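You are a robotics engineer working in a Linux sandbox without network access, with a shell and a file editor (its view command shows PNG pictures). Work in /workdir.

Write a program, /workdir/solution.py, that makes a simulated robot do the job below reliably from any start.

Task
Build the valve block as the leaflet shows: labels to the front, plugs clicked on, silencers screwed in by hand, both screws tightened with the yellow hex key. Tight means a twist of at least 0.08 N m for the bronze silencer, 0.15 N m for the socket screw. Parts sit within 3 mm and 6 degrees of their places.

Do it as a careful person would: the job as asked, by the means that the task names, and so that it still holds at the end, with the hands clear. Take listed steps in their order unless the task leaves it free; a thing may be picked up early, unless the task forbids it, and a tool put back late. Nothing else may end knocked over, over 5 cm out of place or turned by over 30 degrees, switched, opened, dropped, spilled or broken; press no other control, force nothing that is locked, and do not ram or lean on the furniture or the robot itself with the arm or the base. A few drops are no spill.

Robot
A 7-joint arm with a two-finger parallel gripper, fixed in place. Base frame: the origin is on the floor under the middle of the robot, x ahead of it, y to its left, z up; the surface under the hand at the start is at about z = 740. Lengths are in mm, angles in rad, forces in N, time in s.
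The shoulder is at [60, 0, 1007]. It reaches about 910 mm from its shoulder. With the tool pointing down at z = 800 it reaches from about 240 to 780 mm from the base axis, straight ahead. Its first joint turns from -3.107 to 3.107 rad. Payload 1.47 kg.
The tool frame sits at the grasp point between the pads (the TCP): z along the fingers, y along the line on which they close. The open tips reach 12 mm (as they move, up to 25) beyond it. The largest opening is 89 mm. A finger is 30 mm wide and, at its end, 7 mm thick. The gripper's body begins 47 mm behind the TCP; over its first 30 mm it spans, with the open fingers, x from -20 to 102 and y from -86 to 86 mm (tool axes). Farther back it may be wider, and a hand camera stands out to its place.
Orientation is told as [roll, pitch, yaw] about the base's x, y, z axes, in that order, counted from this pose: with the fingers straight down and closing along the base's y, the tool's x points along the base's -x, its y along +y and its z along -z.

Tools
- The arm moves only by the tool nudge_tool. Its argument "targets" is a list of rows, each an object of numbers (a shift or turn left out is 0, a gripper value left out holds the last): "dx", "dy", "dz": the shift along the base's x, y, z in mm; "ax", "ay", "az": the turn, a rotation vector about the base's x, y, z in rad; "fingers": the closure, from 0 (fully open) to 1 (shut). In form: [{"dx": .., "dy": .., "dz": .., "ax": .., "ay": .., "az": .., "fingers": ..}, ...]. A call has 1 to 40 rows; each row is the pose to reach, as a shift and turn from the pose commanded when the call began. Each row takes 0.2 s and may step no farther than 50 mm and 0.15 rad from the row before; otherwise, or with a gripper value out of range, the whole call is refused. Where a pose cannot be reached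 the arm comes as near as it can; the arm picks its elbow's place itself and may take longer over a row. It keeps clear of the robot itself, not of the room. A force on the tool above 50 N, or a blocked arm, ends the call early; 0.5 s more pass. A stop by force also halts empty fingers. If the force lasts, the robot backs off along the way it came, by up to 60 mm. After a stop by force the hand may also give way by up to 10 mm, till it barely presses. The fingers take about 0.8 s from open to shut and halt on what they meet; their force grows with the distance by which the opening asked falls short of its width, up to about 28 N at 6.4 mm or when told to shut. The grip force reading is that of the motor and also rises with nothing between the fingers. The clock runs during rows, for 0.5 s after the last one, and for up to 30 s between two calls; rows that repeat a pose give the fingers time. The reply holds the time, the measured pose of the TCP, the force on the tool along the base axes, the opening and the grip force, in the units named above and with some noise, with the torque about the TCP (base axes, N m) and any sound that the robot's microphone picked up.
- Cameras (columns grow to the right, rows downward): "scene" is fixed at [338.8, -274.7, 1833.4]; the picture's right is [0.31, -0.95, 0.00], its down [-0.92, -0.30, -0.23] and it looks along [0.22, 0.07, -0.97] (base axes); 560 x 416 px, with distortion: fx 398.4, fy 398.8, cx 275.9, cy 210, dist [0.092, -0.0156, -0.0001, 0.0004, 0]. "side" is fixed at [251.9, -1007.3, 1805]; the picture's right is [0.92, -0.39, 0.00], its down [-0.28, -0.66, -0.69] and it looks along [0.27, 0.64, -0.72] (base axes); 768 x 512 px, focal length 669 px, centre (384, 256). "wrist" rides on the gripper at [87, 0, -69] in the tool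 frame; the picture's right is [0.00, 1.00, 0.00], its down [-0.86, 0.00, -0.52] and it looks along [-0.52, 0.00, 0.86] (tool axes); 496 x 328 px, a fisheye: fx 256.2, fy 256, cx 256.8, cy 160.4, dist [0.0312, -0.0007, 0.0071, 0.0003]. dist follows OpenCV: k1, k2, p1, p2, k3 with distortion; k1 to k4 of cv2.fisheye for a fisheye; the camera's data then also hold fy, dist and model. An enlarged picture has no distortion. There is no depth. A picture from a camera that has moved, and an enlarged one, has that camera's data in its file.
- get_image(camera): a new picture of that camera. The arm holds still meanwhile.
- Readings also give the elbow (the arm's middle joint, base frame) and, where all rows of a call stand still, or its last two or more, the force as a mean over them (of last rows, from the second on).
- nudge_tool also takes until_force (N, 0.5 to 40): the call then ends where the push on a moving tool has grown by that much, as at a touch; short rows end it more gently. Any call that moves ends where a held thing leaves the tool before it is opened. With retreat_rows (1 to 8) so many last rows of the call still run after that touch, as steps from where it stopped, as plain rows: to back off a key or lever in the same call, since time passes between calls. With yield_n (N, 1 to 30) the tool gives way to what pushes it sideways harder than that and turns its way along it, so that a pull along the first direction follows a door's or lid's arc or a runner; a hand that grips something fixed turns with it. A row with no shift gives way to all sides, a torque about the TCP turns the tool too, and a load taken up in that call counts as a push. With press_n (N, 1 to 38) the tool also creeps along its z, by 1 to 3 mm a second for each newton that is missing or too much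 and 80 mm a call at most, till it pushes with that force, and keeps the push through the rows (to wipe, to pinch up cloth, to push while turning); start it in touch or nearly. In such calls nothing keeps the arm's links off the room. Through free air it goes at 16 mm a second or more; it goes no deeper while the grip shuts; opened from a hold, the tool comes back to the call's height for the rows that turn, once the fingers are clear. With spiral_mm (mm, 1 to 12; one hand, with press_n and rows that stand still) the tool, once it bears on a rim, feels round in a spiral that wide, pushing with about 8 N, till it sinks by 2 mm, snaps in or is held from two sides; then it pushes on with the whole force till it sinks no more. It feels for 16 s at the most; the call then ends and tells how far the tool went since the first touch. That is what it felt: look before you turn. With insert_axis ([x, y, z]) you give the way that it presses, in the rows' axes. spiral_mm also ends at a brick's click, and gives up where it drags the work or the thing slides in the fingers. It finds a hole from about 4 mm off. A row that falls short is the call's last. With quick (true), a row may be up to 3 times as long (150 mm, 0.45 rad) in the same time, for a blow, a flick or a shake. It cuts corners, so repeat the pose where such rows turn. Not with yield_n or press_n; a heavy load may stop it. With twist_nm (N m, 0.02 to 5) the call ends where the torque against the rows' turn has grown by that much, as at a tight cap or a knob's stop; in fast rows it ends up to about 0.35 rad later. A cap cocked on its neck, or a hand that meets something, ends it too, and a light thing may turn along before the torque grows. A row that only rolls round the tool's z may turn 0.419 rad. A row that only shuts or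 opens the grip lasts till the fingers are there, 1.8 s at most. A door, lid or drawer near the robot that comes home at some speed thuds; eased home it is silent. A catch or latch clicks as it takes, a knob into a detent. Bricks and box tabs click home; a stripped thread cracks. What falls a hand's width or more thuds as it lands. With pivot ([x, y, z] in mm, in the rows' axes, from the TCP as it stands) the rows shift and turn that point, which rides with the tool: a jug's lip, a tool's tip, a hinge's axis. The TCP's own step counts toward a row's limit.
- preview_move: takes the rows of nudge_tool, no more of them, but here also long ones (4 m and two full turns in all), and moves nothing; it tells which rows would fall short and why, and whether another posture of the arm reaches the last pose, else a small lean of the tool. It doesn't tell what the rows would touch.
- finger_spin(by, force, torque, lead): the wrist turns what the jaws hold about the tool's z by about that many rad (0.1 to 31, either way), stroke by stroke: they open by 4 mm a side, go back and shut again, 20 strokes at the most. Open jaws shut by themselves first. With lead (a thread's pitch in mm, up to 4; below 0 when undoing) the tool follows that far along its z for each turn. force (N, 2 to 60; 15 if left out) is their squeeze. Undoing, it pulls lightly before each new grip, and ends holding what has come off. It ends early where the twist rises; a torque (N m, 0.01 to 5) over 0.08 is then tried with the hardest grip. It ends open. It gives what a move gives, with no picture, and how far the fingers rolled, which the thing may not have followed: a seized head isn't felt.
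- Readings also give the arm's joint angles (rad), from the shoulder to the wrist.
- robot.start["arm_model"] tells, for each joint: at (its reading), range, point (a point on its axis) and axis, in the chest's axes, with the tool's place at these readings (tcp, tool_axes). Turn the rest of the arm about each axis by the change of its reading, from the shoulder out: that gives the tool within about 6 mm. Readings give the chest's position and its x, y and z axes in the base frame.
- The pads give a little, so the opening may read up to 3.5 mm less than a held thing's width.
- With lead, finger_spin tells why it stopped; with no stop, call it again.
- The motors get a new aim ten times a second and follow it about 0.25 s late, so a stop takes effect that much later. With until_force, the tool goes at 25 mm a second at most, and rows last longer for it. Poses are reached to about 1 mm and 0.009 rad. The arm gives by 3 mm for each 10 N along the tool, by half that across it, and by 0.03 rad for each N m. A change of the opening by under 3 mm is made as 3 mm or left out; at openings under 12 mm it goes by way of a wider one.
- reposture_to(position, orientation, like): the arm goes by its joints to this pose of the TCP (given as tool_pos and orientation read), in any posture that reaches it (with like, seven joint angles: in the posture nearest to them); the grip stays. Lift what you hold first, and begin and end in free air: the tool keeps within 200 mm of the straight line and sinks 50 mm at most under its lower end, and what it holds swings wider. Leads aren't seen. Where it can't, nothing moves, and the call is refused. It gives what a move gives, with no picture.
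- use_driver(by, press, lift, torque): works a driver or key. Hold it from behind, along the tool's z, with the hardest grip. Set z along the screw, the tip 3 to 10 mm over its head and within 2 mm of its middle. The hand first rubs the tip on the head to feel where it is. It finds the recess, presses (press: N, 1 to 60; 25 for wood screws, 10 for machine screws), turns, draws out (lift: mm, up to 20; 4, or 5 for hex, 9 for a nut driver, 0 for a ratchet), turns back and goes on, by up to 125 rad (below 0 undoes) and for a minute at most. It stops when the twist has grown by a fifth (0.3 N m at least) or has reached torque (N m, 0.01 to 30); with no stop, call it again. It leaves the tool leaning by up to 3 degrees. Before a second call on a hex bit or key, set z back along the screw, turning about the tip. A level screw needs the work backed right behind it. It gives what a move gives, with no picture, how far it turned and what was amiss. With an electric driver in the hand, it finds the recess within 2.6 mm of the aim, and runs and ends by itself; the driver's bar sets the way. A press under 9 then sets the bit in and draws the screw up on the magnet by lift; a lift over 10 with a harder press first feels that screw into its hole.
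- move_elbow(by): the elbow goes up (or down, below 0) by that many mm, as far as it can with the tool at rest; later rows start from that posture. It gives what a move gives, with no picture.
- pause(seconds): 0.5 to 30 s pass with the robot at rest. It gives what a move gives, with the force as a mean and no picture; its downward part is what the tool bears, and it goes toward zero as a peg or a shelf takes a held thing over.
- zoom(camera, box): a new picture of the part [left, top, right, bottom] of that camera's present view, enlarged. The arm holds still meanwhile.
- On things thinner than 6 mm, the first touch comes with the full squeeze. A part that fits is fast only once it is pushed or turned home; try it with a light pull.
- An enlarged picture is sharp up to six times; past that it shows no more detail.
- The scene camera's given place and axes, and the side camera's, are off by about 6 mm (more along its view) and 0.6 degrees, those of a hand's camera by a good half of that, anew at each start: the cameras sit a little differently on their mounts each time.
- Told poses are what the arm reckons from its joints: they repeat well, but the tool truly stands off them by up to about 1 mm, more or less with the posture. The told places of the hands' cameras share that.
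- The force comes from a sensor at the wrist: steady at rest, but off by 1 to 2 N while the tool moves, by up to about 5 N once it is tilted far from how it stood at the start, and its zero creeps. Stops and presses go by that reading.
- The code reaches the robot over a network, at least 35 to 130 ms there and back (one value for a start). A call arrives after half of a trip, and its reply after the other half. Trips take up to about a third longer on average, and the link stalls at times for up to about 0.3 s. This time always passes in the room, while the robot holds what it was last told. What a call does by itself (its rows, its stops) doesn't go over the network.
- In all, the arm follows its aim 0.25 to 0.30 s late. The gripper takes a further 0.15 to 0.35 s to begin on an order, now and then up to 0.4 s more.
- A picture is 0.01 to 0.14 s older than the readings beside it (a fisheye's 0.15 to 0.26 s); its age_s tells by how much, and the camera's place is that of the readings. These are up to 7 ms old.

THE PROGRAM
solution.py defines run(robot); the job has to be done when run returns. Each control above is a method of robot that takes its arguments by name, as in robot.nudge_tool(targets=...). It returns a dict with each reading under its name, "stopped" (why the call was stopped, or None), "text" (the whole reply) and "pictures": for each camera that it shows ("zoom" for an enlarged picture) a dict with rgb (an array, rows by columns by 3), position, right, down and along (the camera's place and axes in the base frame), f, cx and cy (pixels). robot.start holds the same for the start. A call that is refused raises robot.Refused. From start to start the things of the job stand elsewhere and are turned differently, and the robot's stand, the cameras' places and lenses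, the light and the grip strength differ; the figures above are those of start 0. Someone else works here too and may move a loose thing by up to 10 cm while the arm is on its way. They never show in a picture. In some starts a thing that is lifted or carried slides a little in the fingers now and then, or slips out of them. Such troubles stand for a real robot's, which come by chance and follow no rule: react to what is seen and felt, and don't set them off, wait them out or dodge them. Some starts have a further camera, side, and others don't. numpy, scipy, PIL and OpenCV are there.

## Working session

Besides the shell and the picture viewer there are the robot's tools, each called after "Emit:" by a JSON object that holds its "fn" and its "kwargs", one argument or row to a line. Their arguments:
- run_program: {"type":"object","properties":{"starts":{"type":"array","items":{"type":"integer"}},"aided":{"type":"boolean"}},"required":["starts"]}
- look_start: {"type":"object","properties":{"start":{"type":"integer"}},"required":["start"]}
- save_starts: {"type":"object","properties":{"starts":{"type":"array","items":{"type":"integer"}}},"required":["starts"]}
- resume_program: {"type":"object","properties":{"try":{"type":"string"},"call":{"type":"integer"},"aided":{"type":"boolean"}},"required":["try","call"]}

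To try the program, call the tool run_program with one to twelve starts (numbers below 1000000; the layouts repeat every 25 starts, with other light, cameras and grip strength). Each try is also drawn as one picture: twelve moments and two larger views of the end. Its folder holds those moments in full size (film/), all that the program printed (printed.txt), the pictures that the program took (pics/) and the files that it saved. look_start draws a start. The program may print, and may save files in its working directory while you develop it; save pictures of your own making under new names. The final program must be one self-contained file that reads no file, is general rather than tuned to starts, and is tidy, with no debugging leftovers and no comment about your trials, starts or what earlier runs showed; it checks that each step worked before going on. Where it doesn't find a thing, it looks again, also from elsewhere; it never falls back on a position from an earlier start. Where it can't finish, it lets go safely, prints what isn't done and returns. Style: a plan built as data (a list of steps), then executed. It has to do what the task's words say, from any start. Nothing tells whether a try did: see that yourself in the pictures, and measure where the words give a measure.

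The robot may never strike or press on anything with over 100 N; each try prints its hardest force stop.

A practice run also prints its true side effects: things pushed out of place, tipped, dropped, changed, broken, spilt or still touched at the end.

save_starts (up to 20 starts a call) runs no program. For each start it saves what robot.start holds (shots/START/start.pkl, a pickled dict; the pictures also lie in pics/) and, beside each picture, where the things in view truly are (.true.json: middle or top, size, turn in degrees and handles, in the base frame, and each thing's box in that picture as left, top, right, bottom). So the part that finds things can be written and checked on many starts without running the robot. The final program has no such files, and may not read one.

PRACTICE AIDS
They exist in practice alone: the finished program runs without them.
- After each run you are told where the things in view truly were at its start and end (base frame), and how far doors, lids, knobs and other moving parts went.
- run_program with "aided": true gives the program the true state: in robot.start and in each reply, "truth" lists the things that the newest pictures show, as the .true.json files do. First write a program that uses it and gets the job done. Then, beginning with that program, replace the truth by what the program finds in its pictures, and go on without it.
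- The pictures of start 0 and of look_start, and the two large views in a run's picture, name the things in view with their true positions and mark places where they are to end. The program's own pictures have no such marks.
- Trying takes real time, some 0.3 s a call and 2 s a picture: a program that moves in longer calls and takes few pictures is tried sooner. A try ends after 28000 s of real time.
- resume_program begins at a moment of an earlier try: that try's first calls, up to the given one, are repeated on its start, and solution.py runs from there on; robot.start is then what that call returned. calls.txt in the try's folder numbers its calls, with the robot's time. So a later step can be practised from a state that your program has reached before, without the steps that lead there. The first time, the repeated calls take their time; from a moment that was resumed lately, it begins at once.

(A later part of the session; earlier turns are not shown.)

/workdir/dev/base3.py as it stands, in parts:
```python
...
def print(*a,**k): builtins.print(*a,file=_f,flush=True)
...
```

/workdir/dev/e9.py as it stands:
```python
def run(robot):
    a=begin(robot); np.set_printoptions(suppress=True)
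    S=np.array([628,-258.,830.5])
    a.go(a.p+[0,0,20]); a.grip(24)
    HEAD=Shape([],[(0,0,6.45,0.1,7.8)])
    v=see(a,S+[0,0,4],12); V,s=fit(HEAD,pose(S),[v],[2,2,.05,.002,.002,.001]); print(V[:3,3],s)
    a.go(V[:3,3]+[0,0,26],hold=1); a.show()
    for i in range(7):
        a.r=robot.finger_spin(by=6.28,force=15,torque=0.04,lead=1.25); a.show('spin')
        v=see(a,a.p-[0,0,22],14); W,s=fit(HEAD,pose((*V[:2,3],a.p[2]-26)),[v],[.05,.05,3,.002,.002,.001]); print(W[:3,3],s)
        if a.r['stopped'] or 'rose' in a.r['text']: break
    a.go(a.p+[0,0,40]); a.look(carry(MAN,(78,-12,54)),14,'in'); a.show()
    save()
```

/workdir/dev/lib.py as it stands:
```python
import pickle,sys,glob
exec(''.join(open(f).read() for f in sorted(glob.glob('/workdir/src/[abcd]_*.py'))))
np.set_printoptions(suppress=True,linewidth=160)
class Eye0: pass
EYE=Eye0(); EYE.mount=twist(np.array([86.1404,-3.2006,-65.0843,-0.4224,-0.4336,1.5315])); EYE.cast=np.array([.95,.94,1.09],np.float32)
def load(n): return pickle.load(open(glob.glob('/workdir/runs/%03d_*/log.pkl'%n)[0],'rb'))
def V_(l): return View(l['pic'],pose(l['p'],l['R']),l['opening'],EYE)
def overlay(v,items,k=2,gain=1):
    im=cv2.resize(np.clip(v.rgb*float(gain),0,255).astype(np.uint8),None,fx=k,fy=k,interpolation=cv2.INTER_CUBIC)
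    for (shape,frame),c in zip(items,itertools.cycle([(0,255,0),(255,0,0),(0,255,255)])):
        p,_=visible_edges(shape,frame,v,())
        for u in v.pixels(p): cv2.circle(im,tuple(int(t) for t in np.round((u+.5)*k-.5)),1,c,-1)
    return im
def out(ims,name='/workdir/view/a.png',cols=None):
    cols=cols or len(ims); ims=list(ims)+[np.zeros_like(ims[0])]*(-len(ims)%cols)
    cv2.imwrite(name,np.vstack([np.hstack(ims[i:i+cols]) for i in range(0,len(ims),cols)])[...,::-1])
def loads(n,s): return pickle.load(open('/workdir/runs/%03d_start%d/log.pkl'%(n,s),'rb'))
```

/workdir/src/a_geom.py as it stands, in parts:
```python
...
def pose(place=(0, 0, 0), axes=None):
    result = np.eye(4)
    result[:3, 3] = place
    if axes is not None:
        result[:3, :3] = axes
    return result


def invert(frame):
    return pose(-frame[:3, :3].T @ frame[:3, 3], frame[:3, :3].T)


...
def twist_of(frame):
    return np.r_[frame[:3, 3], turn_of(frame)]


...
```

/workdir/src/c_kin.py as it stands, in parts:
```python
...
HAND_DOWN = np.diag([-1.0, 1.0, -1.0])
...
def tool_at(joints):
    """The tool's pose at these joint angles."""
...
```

```bash
cd /workdir; ls runs | head -50; ls shots; ls runs/019_start0 runs/019_start0/pics; cat dev/e12.py; python - <<'E'
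import pickle
L=pickle.load(open('runs/019_start0/log.pkl','rb'))
print(L[0]['pic'].keys())
for t in L[0]['truth']: print(t)
E
```

```text
003_start0
004_start0
005_start0
006_start0
007_start0
008_start0
009_start0
010_start0
011_start0
012_start0
013_start0
014_start0
015_start0
016_start0
017_start0
018_start0
019_start0
019_start1
019_start10
019_start11
019_start2
019_start3
019_start4
019_start5
019_start6
019_start7
019_start8
019_start9
0
1
10
11
12
13
14
15
16
17
18
19
2
20
21
22
23
24
3
4
5
6
7
8
9
runs/019_start0:
calls.txt
film
film.png
log.pkl
log.txt
pics
printed.txt
solution.py

runs/019_start0/pics:
000_scene.json
000_scene.png
000_side.json
000_side.png
000_wrist.json
000_wrist.png
003_zoom.json
003_zoom.png
007_zoom.json
007_zoom.png
011_zoom.json
011_zoom.png
014_zoom.json
014_zoom.png
018_zoom.json
018_zoom.png
022_zoom.json
022_zoom.png
025_zoom.json
025_zoom.png
029_zoom.json
029_zoom.png
033_zoom.json
033_zoom.png
H=twist(np.array([-45.42335332663174, 0.013154184164250182, 100.93351511234829, -3.057637327543271, -0.0003638431977758749, -0.7197123722613987]))@pose((2.4,.2,2.3))
S=np.array([627.7,-258.4,833.])
def P(yaw,off=(0,0,0)): return pose(S,turn(Z*yaw))@pose(off)@invert(H)
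def tip(a,yaw): return carry(invert(pose(S,turn(Z*yaw))),(a.tool@H)[:3,3]).round(1)
def st(a,yaw,tag=''):
    tq=(a.moment+np.cross((a.tool[:3,3]-S)/1000,a.force))[2]
    print(tag,round(yaw,2),round(heading((a.tool@H)[:3,0]),3),tip(a,yaw),a.force,a.moment,round(tq,3),a.reply['time'],(a.stopped or '')[:70],[l for l in a.reply['text'].split('\n') if 'heard' in l]); return tq
def arc(y0,y1,z,step=.14):
    n=max(1,math.ceil(abs(y1-y0)/step)); return [P(y0+(y1-y0)*k/n,(0,0,z)) for k in [*range(1,n+1),n]]
def run(robot):
    a=Arm(robot); show(a)
    a.go(shifted(a.aim,(0,0,8))); a.follow(arc(.47,1.3,5)); y=1.3; st(a,y)
    for stroke in range(4):
        a.go(P(y,(0,0,-8)),step=2,until_force=3); st(a,y,'touch')
        if tip(a,y)[2]>-3:
            for k in range(4):
                a.follow(arc(y,y-.28,-3)); y-=.28; st(a,y,'seek')
                if tip(a,y)[2]<-2.2: break
            a.go(P(y,(0,0,-8)),step=2,until_force=3); st(a,y,'touch')
        z=tip(a,y)[2]
        while y>-1.7:
            a.follow(arc(y,y-.5,z,.05),twist_nm=.08); y-=.5; tq=st(a,y,'turn')
            if a.stopped:
                y=heading((a.tool@H)[:3,0])
                for k in range(12):
                    a.follow(arc(y,y-.025,z)); y-=.025
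                    if st(a,y,'tight')>.45: break
                a.follow(arc(y,y+.06,z)); y+=.06; st(a,y,'back')
                a.follow(arc(y,y,5)); st(a,y,'out'); see(a,carry(a.tool@H,(0,0,70)),70); sideshot(a,S+[0,0,5],30)
                return
        a.follow(arc(y,y+.02,z)); a.follow(arc(y,y,3)); st(a,y,'out')
        a.follow(arc(y,y+math.pi,3)); y+=math.pi
dict_keys(['position', 'right', 'down', 'along', 'f', 'cx', 'cy', 'age_s', 'rgb'])
{'name': 'air valve', 'centre': [752.0, 191.0, 760.0], 'size': [22.0, 52.0, 41.0], 'yaw': -117.0, 'tilt': 0, 'foot_top_z': [740.0, 781.0]}
{'name': 'air valve', 'centre': [770.0, 118.0, 760.0], 'size': [22.0, 52.0, 41.0], 'yaw': -109.0, 'tilt': 0, 'foot_top_z': [740.0, 781.0]}
{'name': 'air valve', 'centre': [658.0, 73.0, 760.0], 'size': [22.0, 52.0, 41.0], 'yaw': -76.0, 'tilt': 0, 'foot_top_z': [740.0, 781.0]}
{'name': 'blanking block', 'centre': [676.0, 314.0, 757.0], 'size': [22.0, 52.0, 34.0], 'yaw': 173.0, 'tilt': 0, 'foot_top_z': [740.0, 774.0]}
{'name': 'clamp bar', 'centre': [390.0, -218.0, 747.0], 'size': [184.0, 26.0, 14.0], 'yaw': 39.0, 'tilt': 0, 'foot_top_z': [740.0, 754.0]}
{'name': 'indicator plug', 'centre': [536.0, 89.0, 749.0], 'size': [18.0, 20.0, 26.0], 'yaw': 167.0, 'tilt': 90, 'foot_top_z': [740.0, 758.0]}
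{'name': 'indicator plug', 'centre': [698.0, 125.0, 753.0], 'size': [18.0, 20.0, 26.0], 'yaw': -64.0, 'tilt': 0, 'foot_top_z': [740.0, 766.0]}
{'name': 'indicator plug', 'centre': [645.0, 10.0, 753.0], 'size': [18.0, 20.0, 26.0], 'yaw': -99.0, 'tilt': 0, 'foot_top_z': [740.0, 766.0]}
{'name': 'bronze silencer', 'centre': [554.0, -422.0, 778.0], 'size': [20.0, 20.0, 39.0], 'yaw': -101.0, 'tilt': 0, 'foot_top_z': [759.0, 798.0]}
{'name': 'socket screw', 'centre': [538.0, -505.0, 761.0], 'size': [13.0, 13.0, 25.0], 'yaw': -101.0, 'tilt': 0, 'foot_top_z': [749.0, 774.0]}
{'name': 'bronze silencer', 'centre': [546.0, -463.0, 778.0], 'size': [20.0, 20.0, 39.0], 'yaw': -101.0, 'tilt': 0, 'foot_top_z': [759.0, 798.0]}
{'name': 'socket screw', 'centre': [531.0, -546.0, 761.0], 'size': [13.0, 13.0, 25.0], 'yaw': -101.0, 'tilt': 0, 'foot_top_z': [749.0, 774.0]}
```

View /workdir/start0/pics/000_scene.png

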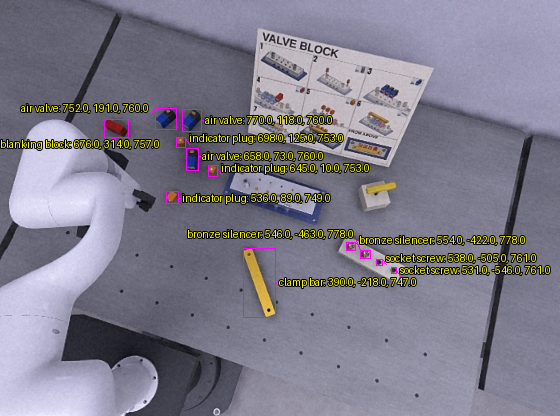

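```bash
cd /workdir; cat > dev/r1.py <<'E'
exec(open('/workdir/dev/lib.py').read())
ims=[]
for s in range(12):
    L=loads(19,s); l=L[-1]; v=V_(l)
    t=[t for t in l['truth'] if 'leaf' in t['name']]
    if s==0: print(t)
    ims.append(v.rgb)
out(ims,cols=4)
E
python dev/r1.py; cat shots/1/pics/000_scene.true.json | head -c 3000
```

```text
[]
{"time_s": 0.0, "things": [{"name": "air valve", "centre": [646.0, 142.0, 760.0], "size": [22.0, 52.0, 41.0], "yaw": 2.0, "tilt": 0, "foot_top_z": [740.0, 781.0], "box": [168, 197, 194, 218]}, {"name": "air valve", "centre": [666.0, 202.0, 760.0], "size": [22.0, 52.0, 41.0], "yaw": -108.0, "tilt": 0, "foot_top_z": [740.0, 781.0], "box": [148, 197, 161, 223]}, {"name": "air valve", "centre": [713.0, 131.0, 760.0], "size": [22.0, 52.0, 41.0], "yaw": -57.0, "tilt": 0, "foot_top_z": [740.0, 781.0], "box": [163, 171, 188, 192]}, {"name": "blanking block", "centre": [655.0, 314.0, 757.0], "size": [22.0, 52.0, 34.0], "yaw": -142.0, "tilt": 0, "foot_top_z": [740.0, 774.0], "box": [99, 220, 123, 246]}, {"name": "clamp bar", "centre": [402.0, -97.0, 747.0], "size": [184.0, 26.0, 14.0], "yaw": -42.0, "tilt": 0, "foot_top_z": [740.0, 754.0], "box": [298, 219, 330, 297]}, {"name": "indicator plug", "centre": [722.0, 284.0, 753.0], "size": [18.0, 20.0, 26.0], "yaw": -64.0, "tilt": 0, "foot_top_z": [740.0, 766.0], "box": [107, 198, 121, 211]}, {"name": "indicator plug", "centre": [585.0, 204.0, 749.0], "size": [18.0, 20.0, 26.0], "yaw": 156.0, "tilt": 90, "foot_top_z": [740.0, 758.0], "box": [162, 235, 173, 247]}, {"name": "indicator plug", "centre": [539.0, 39.0, 753.0], "size": [18.0, 20.0, 26.0], "yaw": -124.0, "tilt": 0, "foot_top_z": [740.0, 766.0], "box": [234, 224, 243, 235]}, {"name": "bronze silencer", "centre": [530.0, -317.0, 778.0],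 "size": [20.0, 20.0, 39.0], "yaw": -107.0, "tilt": 0, "foot_top_z": [759.0, 798.0], "box": [370, 163, 380, 175]}, {"name": "socket screw", "centre": [505.0, -398.0, 761.0], "size": [13.0, 13.0, 25.0], "yaw": -107.0, "tilt": 0, "foot_top_z": [749.0, 774.0], "box": [405, 163, 412, 169]}, {"name": "bronze silencer", "centre": [518.0, -357.0, 778.0], "size": [20.0, 20.0, 39.0], "yaw": -107.0, "tilt": 0, "foot_top_z": [759.0, 798.0], "box": [387, 160, 398, 172]}, {"name": "socket screw", "centre": [493.0, -438.0, 761.0], "size": [13.0, 13.0, 25.0], "yaw": -107.0, "tilt": 0, "foot_top_z": [749.0, 774.0], "box": [422, 160, 429, 166]}]}
```

View /workdir/view/a.png

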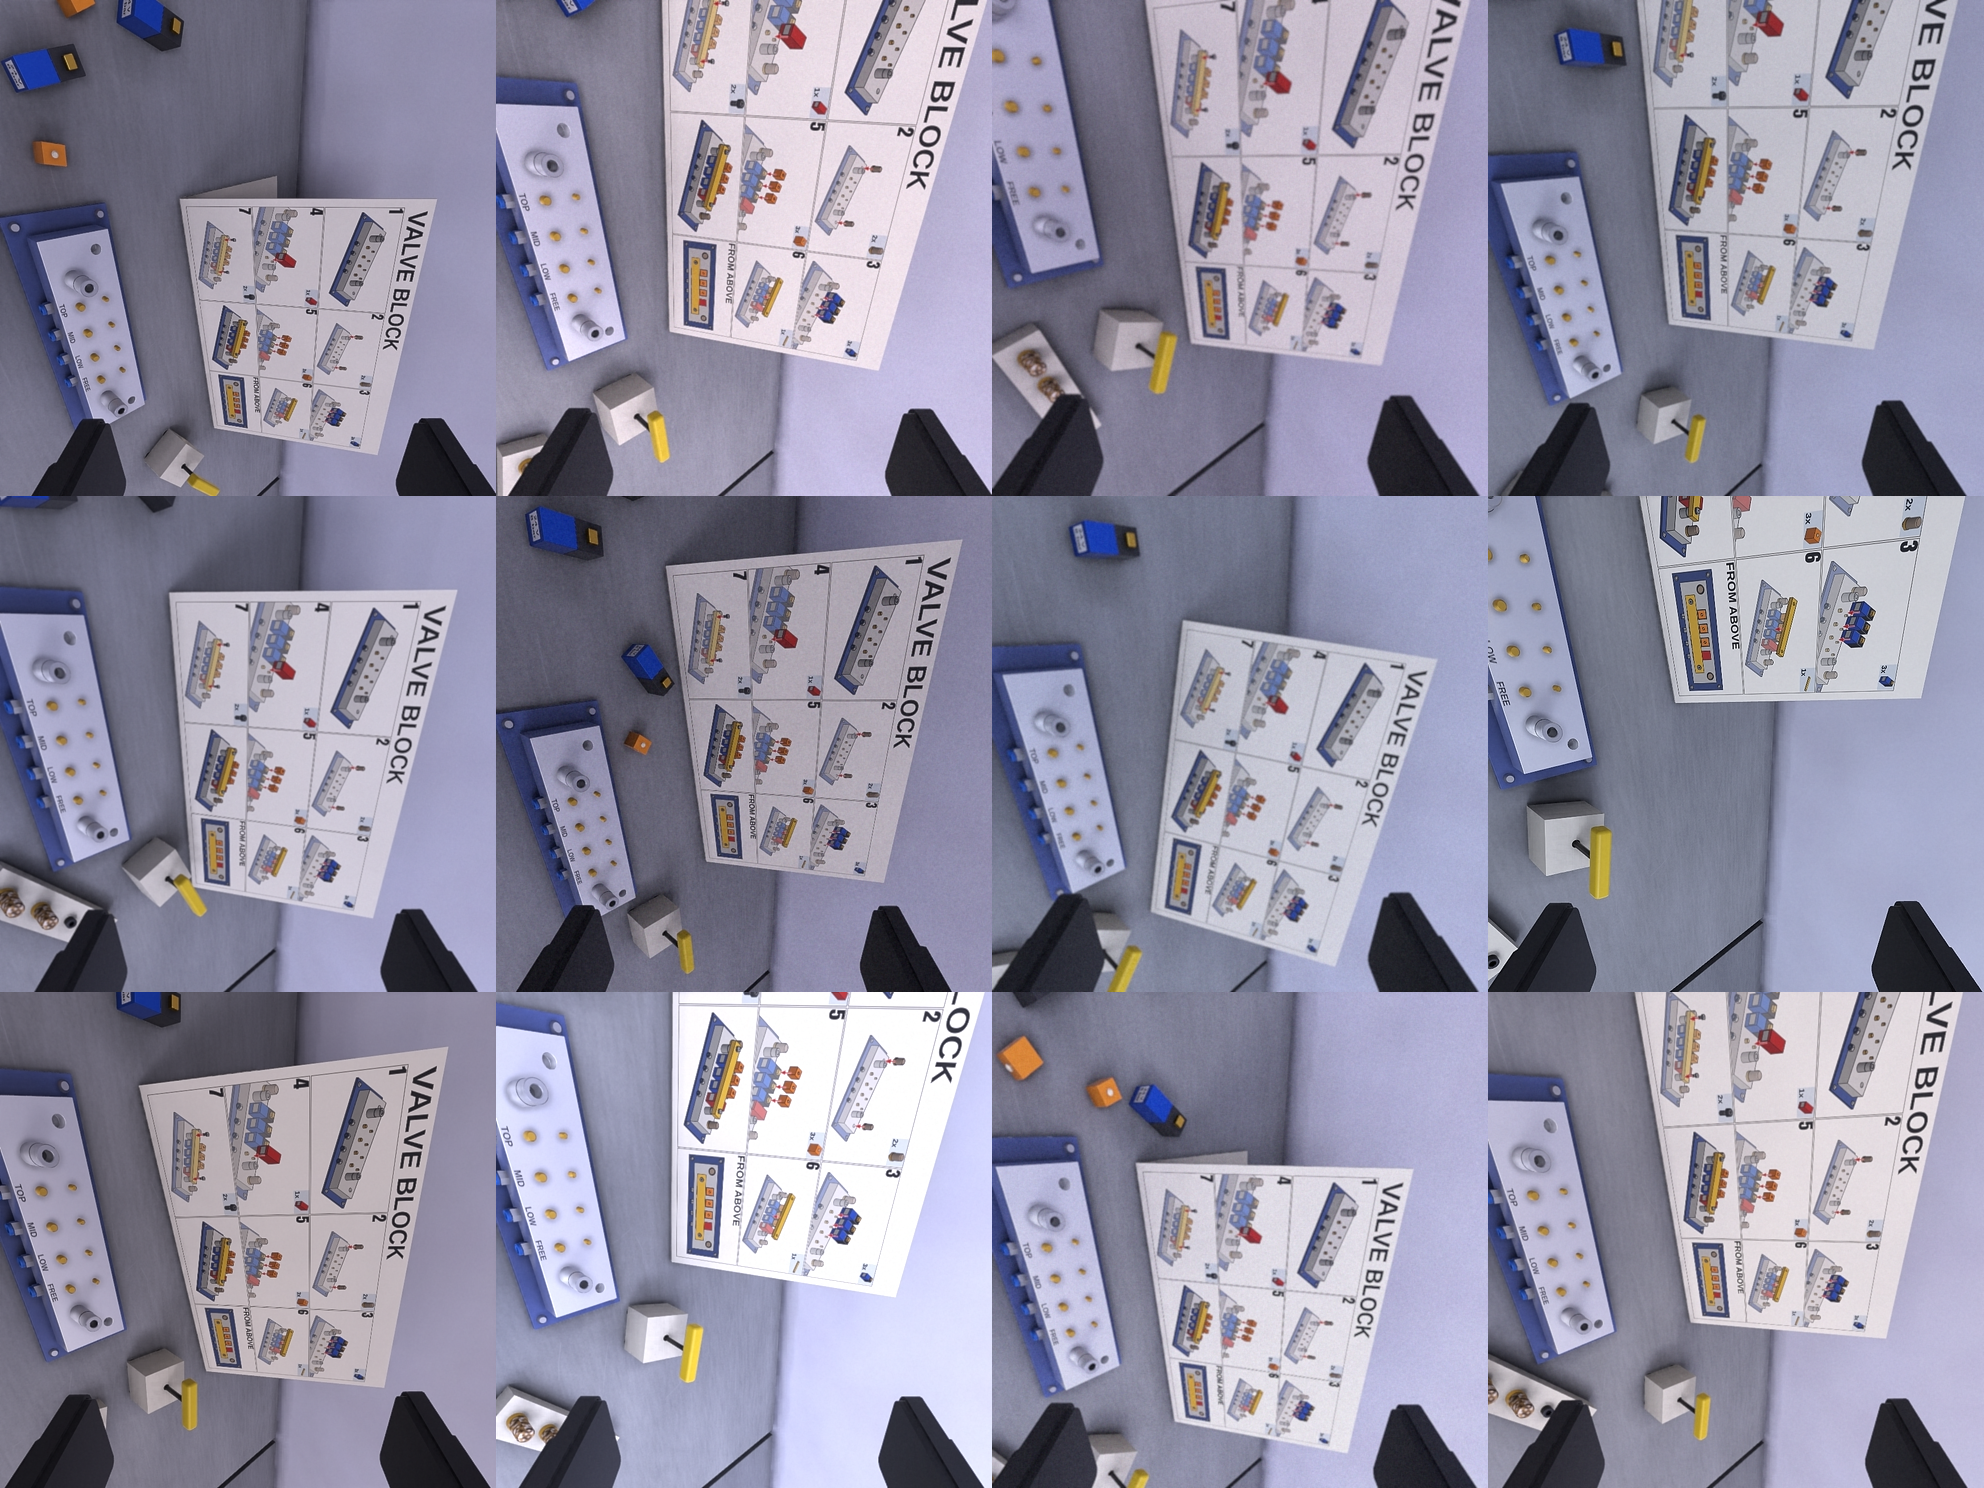

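```bash
cd /workdir; cat > dev/r2.py <<'E'
exec(open('/workdir/dev/lib.py').read())
import json
for s in range(25):
    S=pickle.load(open(f'shots/{s}/start.pkl','rb'))
    if s==0: print(S.keys()); print({k:v for k,v in S['pictures']['wrist'].items() if k!='rgb'})
    T=pose(S['tool_pos'],Rotation.from_euler('xyz',S['orientation']).as_matrix()@HAND_DOWN)
    w=S['pictures']['wrist']; C=pose(w['position'],np.array([w['right'],w['down'],w['along']]).T)
    m=invert(T)@C
    t=json.load(open(f'shots/{s}/pics/000_scene.true.json'))['things']
    print(s,S['chest position'],np.round(S['chest axes'][0],3),S['tool_pos'],S['orientation'],twist_of(m).round(2),round(w['f']),round(w['cx']),round(w['cy']),w['rgb'].shape[:2],min(x['foot_top_z'][0] for x in t),(tool_at(S['joint angles'])[:3,3]-T[:3,3]).round(1))
E
python dev/r2.py
```

```text
dict_keys(['stopped', 'text', 'time', 'tool_pos', 'orientation', 'wrist_force', 'moment', 'opening', 'finger_force', 'joint angles', 'elbow', 'chest position', 'chest axes', 'pictures', 'arm_model'])
{'position': array([ 368.1,   83.9, 1100.6]), 'right': array([0.0004, 1.    , 0.0011]), 'down': array([ 0.8568, -0.0009,  0.5158]), 'along': array([ 0.5158,  0.0007, -0.8568]), 'f': 256.2, 'cx': 256.8, 'cy': 160.4, 'fy': 256.0, 'dist': array([ 0.0312, -0.0007,  0.0071,  0.0003]), 'model': 'fisheye', 'age_s': 0.241}
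0 [-0.0, -0.0, 1007.0] [1. 0. 0.] [455.1, 84.0, 1031.2] [0.0, 0.0, 0.0] [ 87.    -0.1  -69.4   -0.43  -0.42   1.53] 256 257 160 (328, 496) 740.0 [-0.  -0.5  0.2]
1 [-0.2, 0.0, 1007.1] [1. 0. 0.] [364.1, 390.7, 1095.3] [0.0, 0.0, 0.0] [ 86.7    0.   -69.2   -0.43  -0.43   1.53] 256 257 160 (328, 496) 740.0 [-0.   0.4  0.1]
2 [0.1, 0.1, 1007.1] [1. 0. 0.] [340.5, 399.7, 1062.2] [0.0, 0.0, 0.0] [ 87.1    0.2  -69.3   -0.43  -0.43   1.53] 256 257 160 (328, 496) 740.0 [0.2 0.3 0.8]
3 [-0.2, 0.0, 1007.0] [1. 0. 0.] [438.3, -252.1, 1025.7] [0.0, 0.002, 0.002] [ 86.44   0.07 -68.93  -0.43  -0.43   1.53] 256 257 160 (328, 496) 740.0 [-0.3 -0.5 -0.4]
4 [-0.0, -0.0, 1007.1] [1. 0. 0.] [383.9, -76.4, 1078.8] [0.0, 0.0, 0.002] [ 86.6    0.17 -69.2   -0.43  -0.43   1.53] 256 257 160 (328, 496) 740.0 [-0.2 -0.  -0.2]
5 [-0.0, -0.1, 1007.1] [1. 0. 0.] [306.0, -354.7, 1044.9] [0.002, 0.002, 0.004] [ 86.34  -0.02 -69.23  -0.43  -0.43   1.53] 256 257 160 (328, 496) 740.0 [ 0.3 -0.1  0.4]
6 [-0.2, -0.0, 1007.0] [1. 0. 0.] [391.3, 19.5, 1069.2] [0.0, 0.0, 0.0] [ 86.5   -0.4  -69.4   -0.43  -0.43   1.53] 256 257 160 (328, 496) 740.0 [ 0.3 -0.3  0.1]
7 [-0.2, -0.1, 1007.0] [1. 0. 0.] [420.5, 329.1, 1026.7] [0.0, 0.0, 0.0] [ 86.9    0.1  -69.2   -0.42  -0.43   1.53] 256 257 160 (328, 496) 740.0 [-0.5  0.4  0.7]
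8 [0.0, 0.0, 1007.0] [1. 0. 0.] [381.6, 87.8, 1079.9] [-0.002, 0.0, 0.003] [ 86.8   -0.28 -69.    -0.43  -0.43   1.53] 256 257 160 (328, 496) 740.0 [ 0.  -0.  -0.3]
9 [-0.1, 0.1, 1007.1] [1. 0. 0.] [372.4, 382.7, 1115.1] [0.0, 0.0, 0.0] [ 86.7    0.2  -69.2   -0.42  -0.43   1.53] 256 257 160 (328, 496) 740.0 [ 0.3 -0.  -0. ]
10 [0.1, -0.1, 1007.1] [1. 0. 0.] [418.6, -331.6, 1075.6] [0.0, 0.002, 0.0] [ 86.44   0.1  -69.33  -0.43  -0.43   1.53] 256 257 160 (328, 496) 740.0 [ 0.1 -0.   1. ]
11 [0.2, -0.0, 1007.0] [1. 0. 0.] [447.2, -117.8, 1029.0] [-0.002, 0.0, -0.002] [ 86.3    0.19 -68.9   -0.43  -0.43   1.53] 256 257 160 (328, 496) 740.0 [ 0.2 -0.6 -0.1]
12 [0.1, 0.1, 1007.0] [1. 0. 0.] [458.2, -37.7, 1050.8] [-0.002, 0.0, 0.0] [ 86.8    0.16 -69.4   -0.43  -0.43   1.53] 256 257 160 (328, 496) 740.0 [ 0.  -0.2  0.1]
13 [0.1, 0.0, 1007.0] [1. 0. 0.] [356.0, 260.8, 1112.4] [0.0, 0.0, 0.0] [ 86.4   -0.3  -69.8   -0.43  -0.43   1.53] 256 257 160 (328, 496) 740.0 [-0.4  0.2  0.5]
14 [-0.1, 0.2, 1007.1] [1. 0. 0.] [402.6, 350.8, 1072.0] [0.0, -0.002, 0.0] [ 86.96   0.1  -69.37  -0.42  -0.43   1.53] 256 257 160 (328, 496) 740.0 [ 0.4 -0.5  0.2]
15 [-0.0, 0.1, 1007.0] [1. 0. 0.] [450.2, -253.6, 1106.5] [0.0, 0.0, 0.002] [ 86.7    0.57 -69.3   -0.43  -0.43   1.53] 256 257 160 (328, 496) 740.0 [ 0.  -0.3  0.5]
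16 [0.2, -0.1, 1007.0] [1. 0. 0.] [381.9, -261.2, 1077.2] [0.0, 0.0, 0.0] [ 86.8    0.1  -69.4   -0.43  -0.43   1.53] 256 257 160 (328, 496) 740.0 [-0.   0.1 -0.6]
17 [-0.0, 0.1, 1006.9] [1. 0. 0.] [386.9, 61.0, 1070.2] [-0.002, 0.002, 0.0] [ 86.84  -0.14 -69.03  -0.43  -0.43   1.53] 256 257 160 (328, 496) 740.0 [-0.   0.4 -0.1]
18 [0.0, 0.1, 1007.1] [1. 0. 0.] [395.5, 358.7, 1062.7] [-0.002, 0.0, 0.0] [ 86.6    0.16 -69.3   -0.43  -0.43   1.53] 256 257 160 (328, 496) 740.0 [-0.3 -0.2  0.1]
19 [0.2, -0.1, 1007.0] [1. 0. 0.] [444.6, -295.9, 1023.2] [0.0, 0.0, 0.0] [ 86.8    0.   -69.2   -0.43  -0.43   1.53] 256 257 160 (328, 496) 740.0 [-0.1 -0.7  0.2]
20 [-0.0, 0.1, 1007.0] [1. 0. 0.] [411.2, -161.7, 1021.8] [0.0, 0.0, 0.0] [ 86.9    0.4  -69.3   -0.43  -0.43   1.53] 256 257 160 (328, 496) 740.0 [0.  0.4 0.4]
21 [0.1, -0.0, 1006.9] [1. 0. 0.] [364.8, 142.5, 1103.6] [0.0, 0.0, 0.0] [ 86.3    0.1  -69.1   -0.43  -0.42   1.53] 256 257 160 (328, 496) 740.0 [ 0.  -0.3 -0.3]
22 [0.1, -0.0, 1007.0] [1. 0. 0.] [447.2, -117.3, 1035.5] [0.0, 0.0, 0.002] [ 86.3   -0.33 -69.3   -0.43  -0.43   1.53] 256 257 160 (328, 496) 740.0 [0.5 0.2 0.6]
23 [0.1, -0.0, 1007.1] [1. 0. 0.] [416.4, 334.4, 1029.7] [0.0, 0.0, 0.0] [ 86.4   -0.3  -69.4   -0.43  -0.43   1.53] 256 257 160 (328, 496) 740.0 [ 0.2 -0.1  0. ]
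24 [0.2, -0.1, 1007.1] [1. 0. 0.] [503.2, 52.2, 1027.9] [0.0, 0.0, 0.0] [ 87.     0.2  -69.1   -0.43  -0.43   1.53] 256 257 160 (328, 496) 740.0 [-0.1 -0.3 -0.2]
```

Emit:
{"fn": "save_starts", "kwargs": {
  "starts": [25,51,777]
}}

```text
shots/25: start.pkl, pics/000_scene.true.json, pics/000_wrist.true.json, pics/000_side.true.json
shots/51: start.pkl, pics/000_scene.true.json, pics/000_wrist.true.json, pics/000_side.true.json
shots/777: start.pkl, pics/000_scene.true.json, pics/000_wrist.true.json, pics/000_side.true.json
```

```bash
cd /workdir; sed -i 's/for s in range(25):/for s in (25,51,777):/' dev/r2.py; python dev/r2.py; python - <<'E'
import pickle
for s in range(3):
    L=pickle.load(open(f'/workdir/runs/019_start{s}/log.pkl','rb'))
    print({k:v for k,v in L[0]['pic'].items() if k!='rgb'})
E
```

```text
25 [0.0, 0.1, 1007.1] [1. 0. 0.] [370.8, 276.8, 1107.0] [0.0, 0.0, 0.0] [ 86.7    0.3  -69.1   -0.43  -0.43   1.53] 256 257 160 (328, 496) 740.0 [ 0.4 -0.3 -0.2]
51 [0.1, -0.0, 1007.1] [1. 0. 0.] [364.3, 143.4, 1035.5] [0.0, 0.0, 0.0] [ 86.6   -0.1  -69.4   -0.43  -0.42   1.53] 256 257 160 (328, 496) 740.0 [-0.2  0.2 -0.2]
777 [0.3, 0.1, 1007.0] [1. 0. 0.] [337.6, 334.3, 1010.6] [0.0, 0.001, 0.002] [ 86.57   0.07 -69.01  -0.43  -0.43   1.53] 256 257 160 (328, 496) 740.0 [-0.4  0.5 -0.5]
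{'position': array([ 600. ,   76.9, 1139.2]), 'right': array([ 1.e+00, -7.e-04,  3.e-04]), 'down': array([-8.000e-04, -8.554e-01,  5.180e-01]), 'along': array([-1.000e-04, -5.180e-01, -8.554e-01]), 'f': 350.7, 'cx': 247.3, 'cy': 342.1, 'age_s': 0.234}
{'position': array([ 600.1,   77. , 1139.5]), 'right': array([ 1.e+00, -5.e-04,  5.e-04]), 'down': array([-7.000e-04, -8.556e-01,  5.177e-01]), 'along': array([ 1.000e-04, -5.177e-01, -8.556e-01]), 'f': 350.7, 'cx': 247.3, 'cy': 342.1, 'age_s': 0.18}
{'position': array([ 600.1,   76.7, 1139.1]), 'right': array([ 1.    , -0.0011,  0.0016]), 'down': array([-0.0018, -0.8559,  0.5171]), 'along': array([ 8.000e-04, -5.171e-01, -8.559e-01]), 'f': 350.7, 'cx': 247.3, 'cy': 342.1, 'age_s': 0.21}
```

```bash
cd /workdir; cat > dev/r3.py <<'E'
exec(open('/workdir/dev/lib.py').read())
ims=[]
for s,idx in ((2,(0,2,3,5)),(9,(1,2,4,6))):
    L=loads(19,s)
    for i in idx: ims.append(L[i]['pic']['rgb'])
out(ims,cols=4)
for s in range(12):
    L=loads(19,s)
    print(s,[np.round(np.median(l['pic']['rgb'].reshape(-1,3),0)).astype(int).tolist() for l in L])
E
python dev/r3.py
```

```text
0 [[115, 113, 133], [131, 128, 147], [120, 117, 136], [104, 102, 120], [98, 96, 114], [95, 93, 111], [109, 108, 127], [102, 100, 118], [120, 116, 137]]
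1 [[137, 133, 152], [151, 147, 165], [136, 132, 151], [142, 137, 154], [129, 125, 144], [119, 116, 136], [124, 120, 141], [136, 132, 153], [185, 176, 201]]
2 [[121, 118, 141], [130, 126, 147], [122, 119, 143], [143, 139, 163], [119, 116, 139], [122, 119, 144], [128, 125, 151], [126, 122, 148], [161, 154, 178]]
3 [[110, 113, 132], [114, 116, 134], [116, 119, 139], [110, 112, 130], [98, 101, 118], [111, 113, 135], [92, 94, 113], [105, 107, 127], [148, 149, 173]]
4 [[112, 112, 133], [122, 123, 144], [132, 132, 156], [115, 115, 134], [101, 101, 120], [108, 108, 129], [99, 100, 120], [105, 106, 127], [150, 148, 168]]
5 [[109, 107, 127], [105, 104, 121], [120, 118, 139], [107, 105, 123], [94, 92, 109], [100, 98, 118], [88, 87, 104], [94, 93, 111], [116, 112, 133]]
6 [[125, 129, 152], [137, 142, 162], [125, 130, 151], [121, 125, 145], [111, 115, 136], [110, 114, 137], [118, 122, 145], [122, 127, 151], [147, 148, 170]]
7 [[128, 133, 151], [137, 142, 162], [130, 135, 155], [141, 146, 166], [116, 120, 138], [118, 122, 142], [121, 126, 147], [117, 121, 140], [153, 157, 177]]
8 [[121, 117, 133], [137, 133, 151], [140, 136, 154], [132, 128, 144], [122, 118, 133], [113, 110, 126], [107, 104, 120], [111, 108, 124], [141, 134, 150]]
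9 [[145, 148, 175], [141, 144, 168], [149, 152, 180], [140, 142, 167], [141, 143, 170], [132, 134, 160], [145, 148, 176], [145, 148, 176], [206, 207, 238]]
10 [[121, 121, 141], [156, 156, 179], [145, 145, 168], [130, 131, 151], [122, 123, 144], [131, 131, 154], [122, 123, 145], [131, 132, 154], [167, 164, 189]]
11 [[145, 143, 160], [140, 139, 156], [137, 136, 153], [133, 131, 147], [118, 116, 132], [129, 127, 146], [118, 117, 135], [125, 124, 141], [176, 172, 194]]
```

View /workdir/view/a.png

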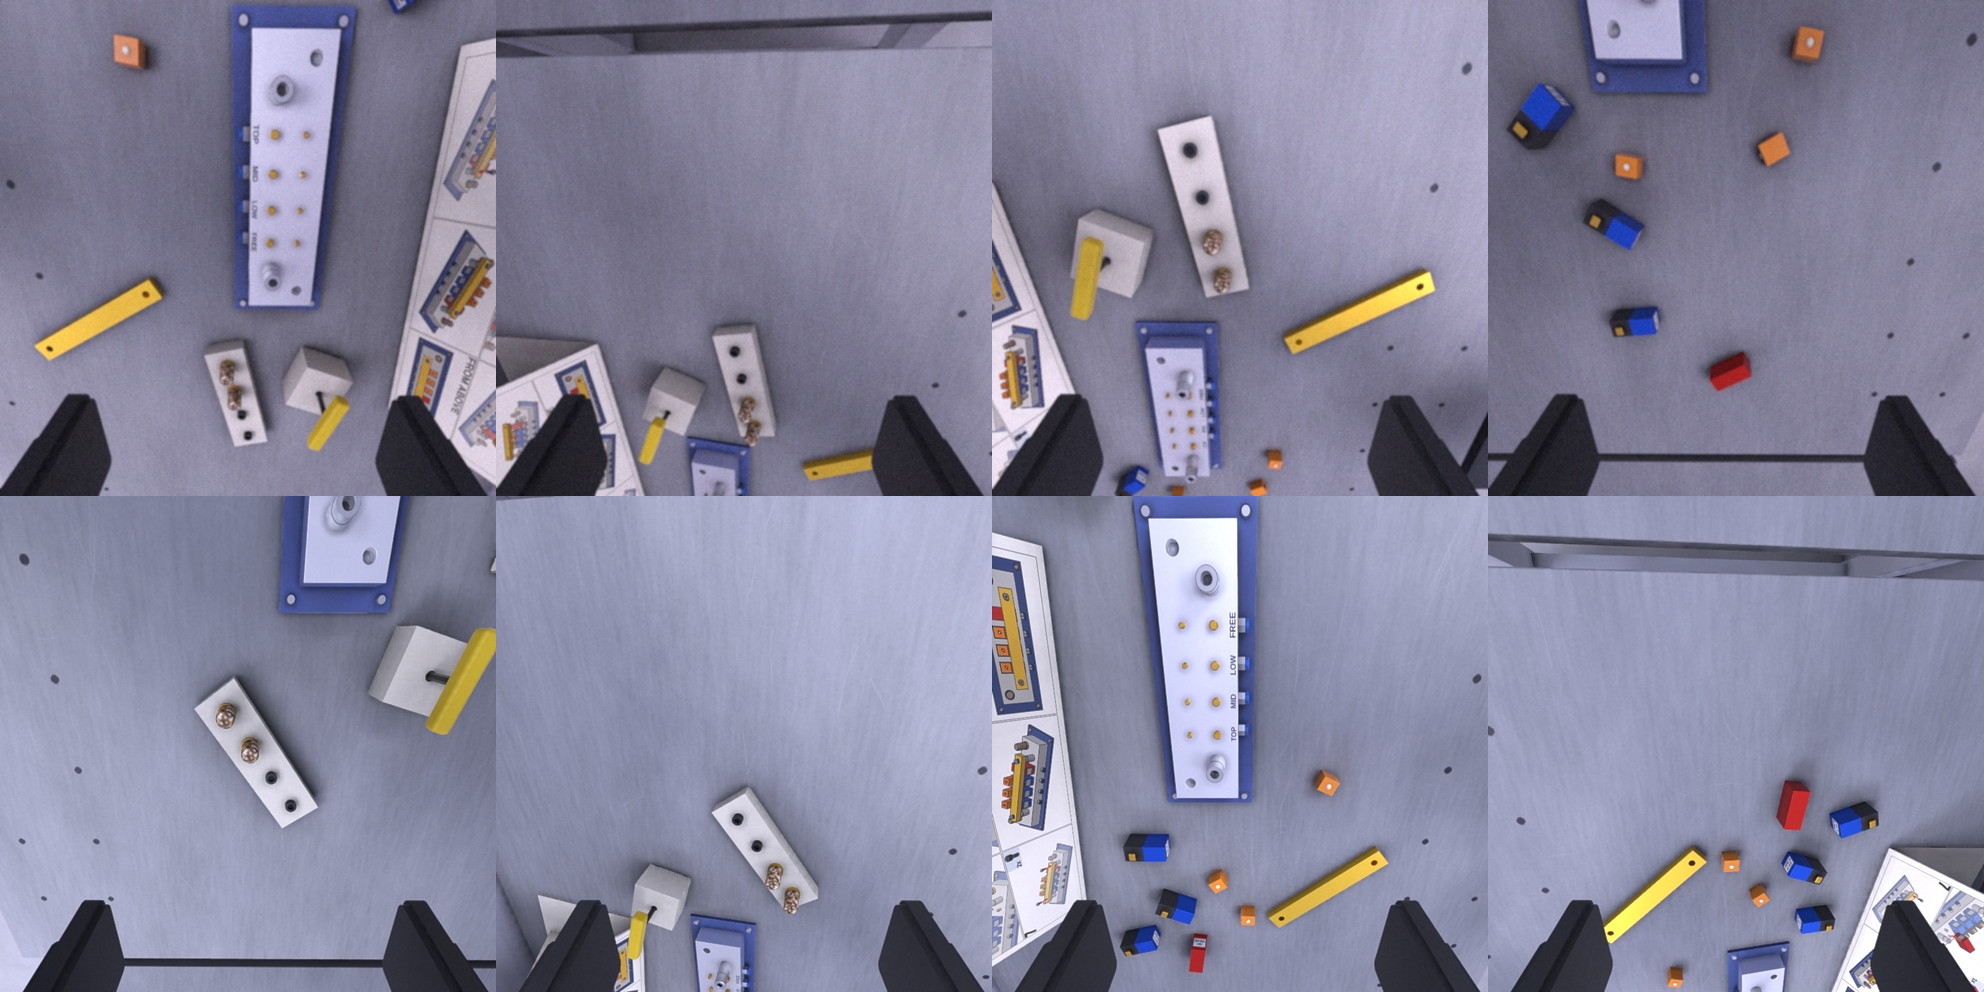

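```bash
cd /workdir; grep -h "Shape(" dev/q*.py dev/e1[01].py dev/e9.py dev/dims2.py | cut -c1-330 | tail -22; cat dev/dims2.py; python - <<'E'
import pickle,glob
for n in (4,5,11,12,13,14,16):
    L=pickle.load(open(glob.glob('/workdir/runs/%03d_*/log.pkl'%n)[0],'rb'))
    print(n,[l.get('tag') for l in L])
E
```

```text
valve=lambda D:Shape([block(D['w'],D['m']+D['l']/2,D['f'],D['h'],(0,(D['m']-D['l']/2)/2),D['r']),block(D['w'],D['l']/2-D['m'],D['f'],D['h'],(0,(D['m']+D['l']/2)/2),D['r']),block(D['tw'],D['tl'],D['h'],D['th'],(0,D['ty']),0)])
plug=lambda D:Shape([block(D['w'],D['l'],D['f'],D['h'],rounding=D['r'])],[rod(D['lr'],D['h'],D['lh'],rounding=(0,D['lo']))])
key=lambda D:Shape([block(D['l'],D['w'],106-D['h'],106,rounding=D['r']),block(D['a'],D['a'],D['b'],44)],[rod(D['s'],44,106-D['h'])],[(0,0,44,D['o'])])
KEY=Shape([block(76,15.9,88.4,106,rounding=3.9)],[rod(3.3,0,88.4)])
    return Shape([block(d['bx'],d['by'],-d['bh'],0),block(d['px'],d['py'],-d['bh']-d['ph'],-d['bh'])],
out+=fitdims(views('valve'),lambda d:Shape([((-d['w']/2,-d['l']/2,0),(d['w']/2,d['s'],d['h'])),((-d['w']/2,d['s'],0),(d['w']/2,d['l']/2,d['h'])),block(d['tw'],d['tl'],d['h'],d['h']+d['th'],(0,d['ty']))]),dict(w=22,l=52,h=34,s=2,tw=10,tl=7.5,th=7,ty=14),at(658,73,-76))[:2]
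pl=lambda d:Shape([block(d['w'],d['l'],0,d['h'])],[(0,0,d['r'],d['h'],d['h']+d['e'])])
out+=fitdims(views('block'),lambda d:Shape([block(d['w'],d['l'],0,d['h'])]),dict(w=22,l=52,h=34),at(676,314,173))[:1]
out+=fitdims(views('bar','barend'),lambda d:Shape([block(d['l'],d['w'],0,d['h'])],rings=[(s*d['x'],0,d['h'],d['r']) for s in(-1,1)]),dict(w=26,l=184,h=14,x=78,r=4.6),at(390,-218,39))[1:]
out+=fitdims(views('holder','sil','screw'),lambda d:Shape([block(d['l'],d['w'],d['z'],26)],[(x*d['p'],0,d['cr'],26,26+d['ch']) for x in(-1.5,-.5)]+[(x*d['p'],0,d['sr'],26+d['ch'],26+d['sh']) for x in(-1.5,-.5)]+[(x*d['p'],0,d['hr'],26,26+d['hh']) for x in(1.5,.5)]),dict(w=50,l=170,z=1,p=42,cr=10,ch=5,sr=8.5,sh=32,hr=6.5,hh=8),at
out+=fitdims(views('key'),lambda d:Shape([block(d['w'],d['w'],d['z'],52),block(d['l'],d['hw'],d['hz'],d['ht'])],[(0,0,d['r'],52,d['hz'])]),dict(w=64,z=2,l=76,hw=16,hz=98,ht=114,r=3.3),at(711,-446,-59))[:1]
    return Shape(b)
SCREW=Shape([],[(0,0,6.4,0.1,7.8),(0,0,3.9,-17,0)])
KEY=Shape([block(75.6,15.6,90.2,105.8)],[(0,0,3.2,0,90)])
HANDLE=Shape([block(75.6,15.6,90.2,105.8)],[(0,0,3.2,46,90)])
    HEAD=Shape([],[(0,0,6.45,0.1,7.8)])
exec(open('/workdir/dev/lib.py').read())
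from scipy.spatial import cKDTree
def fitdims(items,build,D,fixed=(),prior=(3,3,3,.05,.05,.05),reaches=(10,8,6,4,3,3,2.5)):
    """items: (view, frame) ; every view has its own pose with the prior"""
    names=[n for n in D if n not in fixed]; D=dict(D); D0=dict(D); nd=len(names)
    E=np.zeros((len(items),6)); pr=np.array(prior,float)
    mid=pose(build(D).middle)
    def frames(E): return [f@mid@twist(e)@invert(mid) for (v,f),e in zip(items,E)]
    for reach in reaches:
        sh=build(D); meas=[]
        for (v,_),f in zip(items,frames(E)):
            p,w=visible_edges(sh,f,v,()); o,n,g=v.edges_near(p,w,reach)
            k=g>0.1; wt=g/(1+(o/(.4*reach))**2)*min(1,200/len(p))
            meas.append(((v.pixels(p)+n*o[:,None])[k],n[k],np.sqrt(wt[k])/.4,v.pixels(p)[k]))
        def one(sh,i,f):
            v=items[i][0]; u,n,wt,u0=meas[i]
            p,w=visible_edges(sh,f,v,()); px=v.pixels(p); al=v.pixels(p+.1*w)-px; al/=np.linalg.norm(al,axis=1,keepdims=True); ac=np.c_[-al[:,1],al[:,0]]
            d,j=cKDTree(np.c_[px,6*ac]).query(np.c_[u0,6*n])
            return ((px[j]-u)*ac[j]).sum(1)*wt, d<2.5
        J=[];r=[]
        shs=[build({**D,nm:D[nm]+.03}) for nm in names]
        for i,f in enumerate(frames(E)):
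            r0,_=one(sh,i,f); Ji=np.zeros((len(r0),nd+E.size))
            for j in range(nd):
                r1,ok=one(shs[j],i,f); Ji[:,j]=np.where(ok,(r1-r0)/.03,0)
            for j in range(6):
                e=np.zeros(6); h=e[j]=.02 if j<3 else .0003
                r1,ok=one(sh,i,f@mid@twist(e)@invert(mid)); Ji[:,nd+6*i+j]=np.where(ok,(r1-r0)/h,0)
            J.append(Ji); r.append(r0)
        J=np.vstack(J); r=np.concatenate(r)
        P=np.r_[np.full(nd,1/1. if reach<9 else 100),np.tile(1/pr,len(items))]; x=np.r_[[D[n]-D0[n] for n in names],E.ravel()]
        dx=-np.linalg.solve(J.T@J+np.diag(P**2),J.T@r+P**2*x)
        for j,nm in enumerate(names): D[nm]+=dx[j]
        E+=dx[nd:].reshape(-1,6)
    print({k:round(float(x),2) for k,x in D.items()},'rms',np.sqrt((r**2).mean()).round(2)); print(E.round(3))
    return D,frames(E),[overlay(v,[(build(D),f)],1) for (v,_),f in zip(items,frames(E))]
def at(x,y,yaw,z=740): return pose((x,y,z),turn(Z*math.radians(yaw)))
4 ['man-90', 'man-135', 'man180', 'man135', 'man90', 'man45', 'cl90', 'cl180', 'cl180', 'cl180', 'cl-90', 'cl-90', 'f89', 'fz89', 'f70', 'fz70', 'f50', 'fz50', 'f30', 'fz30', 'f20', 'fz20', 'f10', 'fz10', 'f0', 'fz0']
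5 ['valve', 'valve', 'valve', 'plug', 'plug', 'plugl', 'plugl', 'block', 'block', 'bar', 'barend', 'holder', 'sil', 'screw', 'key', 'key']
11 ['', '', '', 'held', '', '', '', 'held', 'down']
12 ['', '', '', 'held', '', '', '', '', '', '', 'held', 'down', '', '', '', 'held', 'bar', 'bar', 'side']
13 ['', 'held', 'hole', 'in', 'in', 'in', 'in', 'in', 'in', 'in', 'in', 'in', 'in']
14 ['', '', '', '', '', '', '', 'in']
16 ['key', 'key', 'above', 'side', 'held', 'side']
```

```bash
cd /workdir; cat > dev/r4.py <<'E'
exec(open('/workdir/dev/lib.py').read())
L=load(5)
ims=[cv2.resize(l['pic']['rgb'],(330,330)) for l in L if 'pic' in l and l['pic']['rgb'].shape[0]==l['pic']['rgb'].shape[1]][:18]
print(len(L),len(ims))
out(ims,cols=6)
E
python dev/r4.py
```

```text
16 16
```

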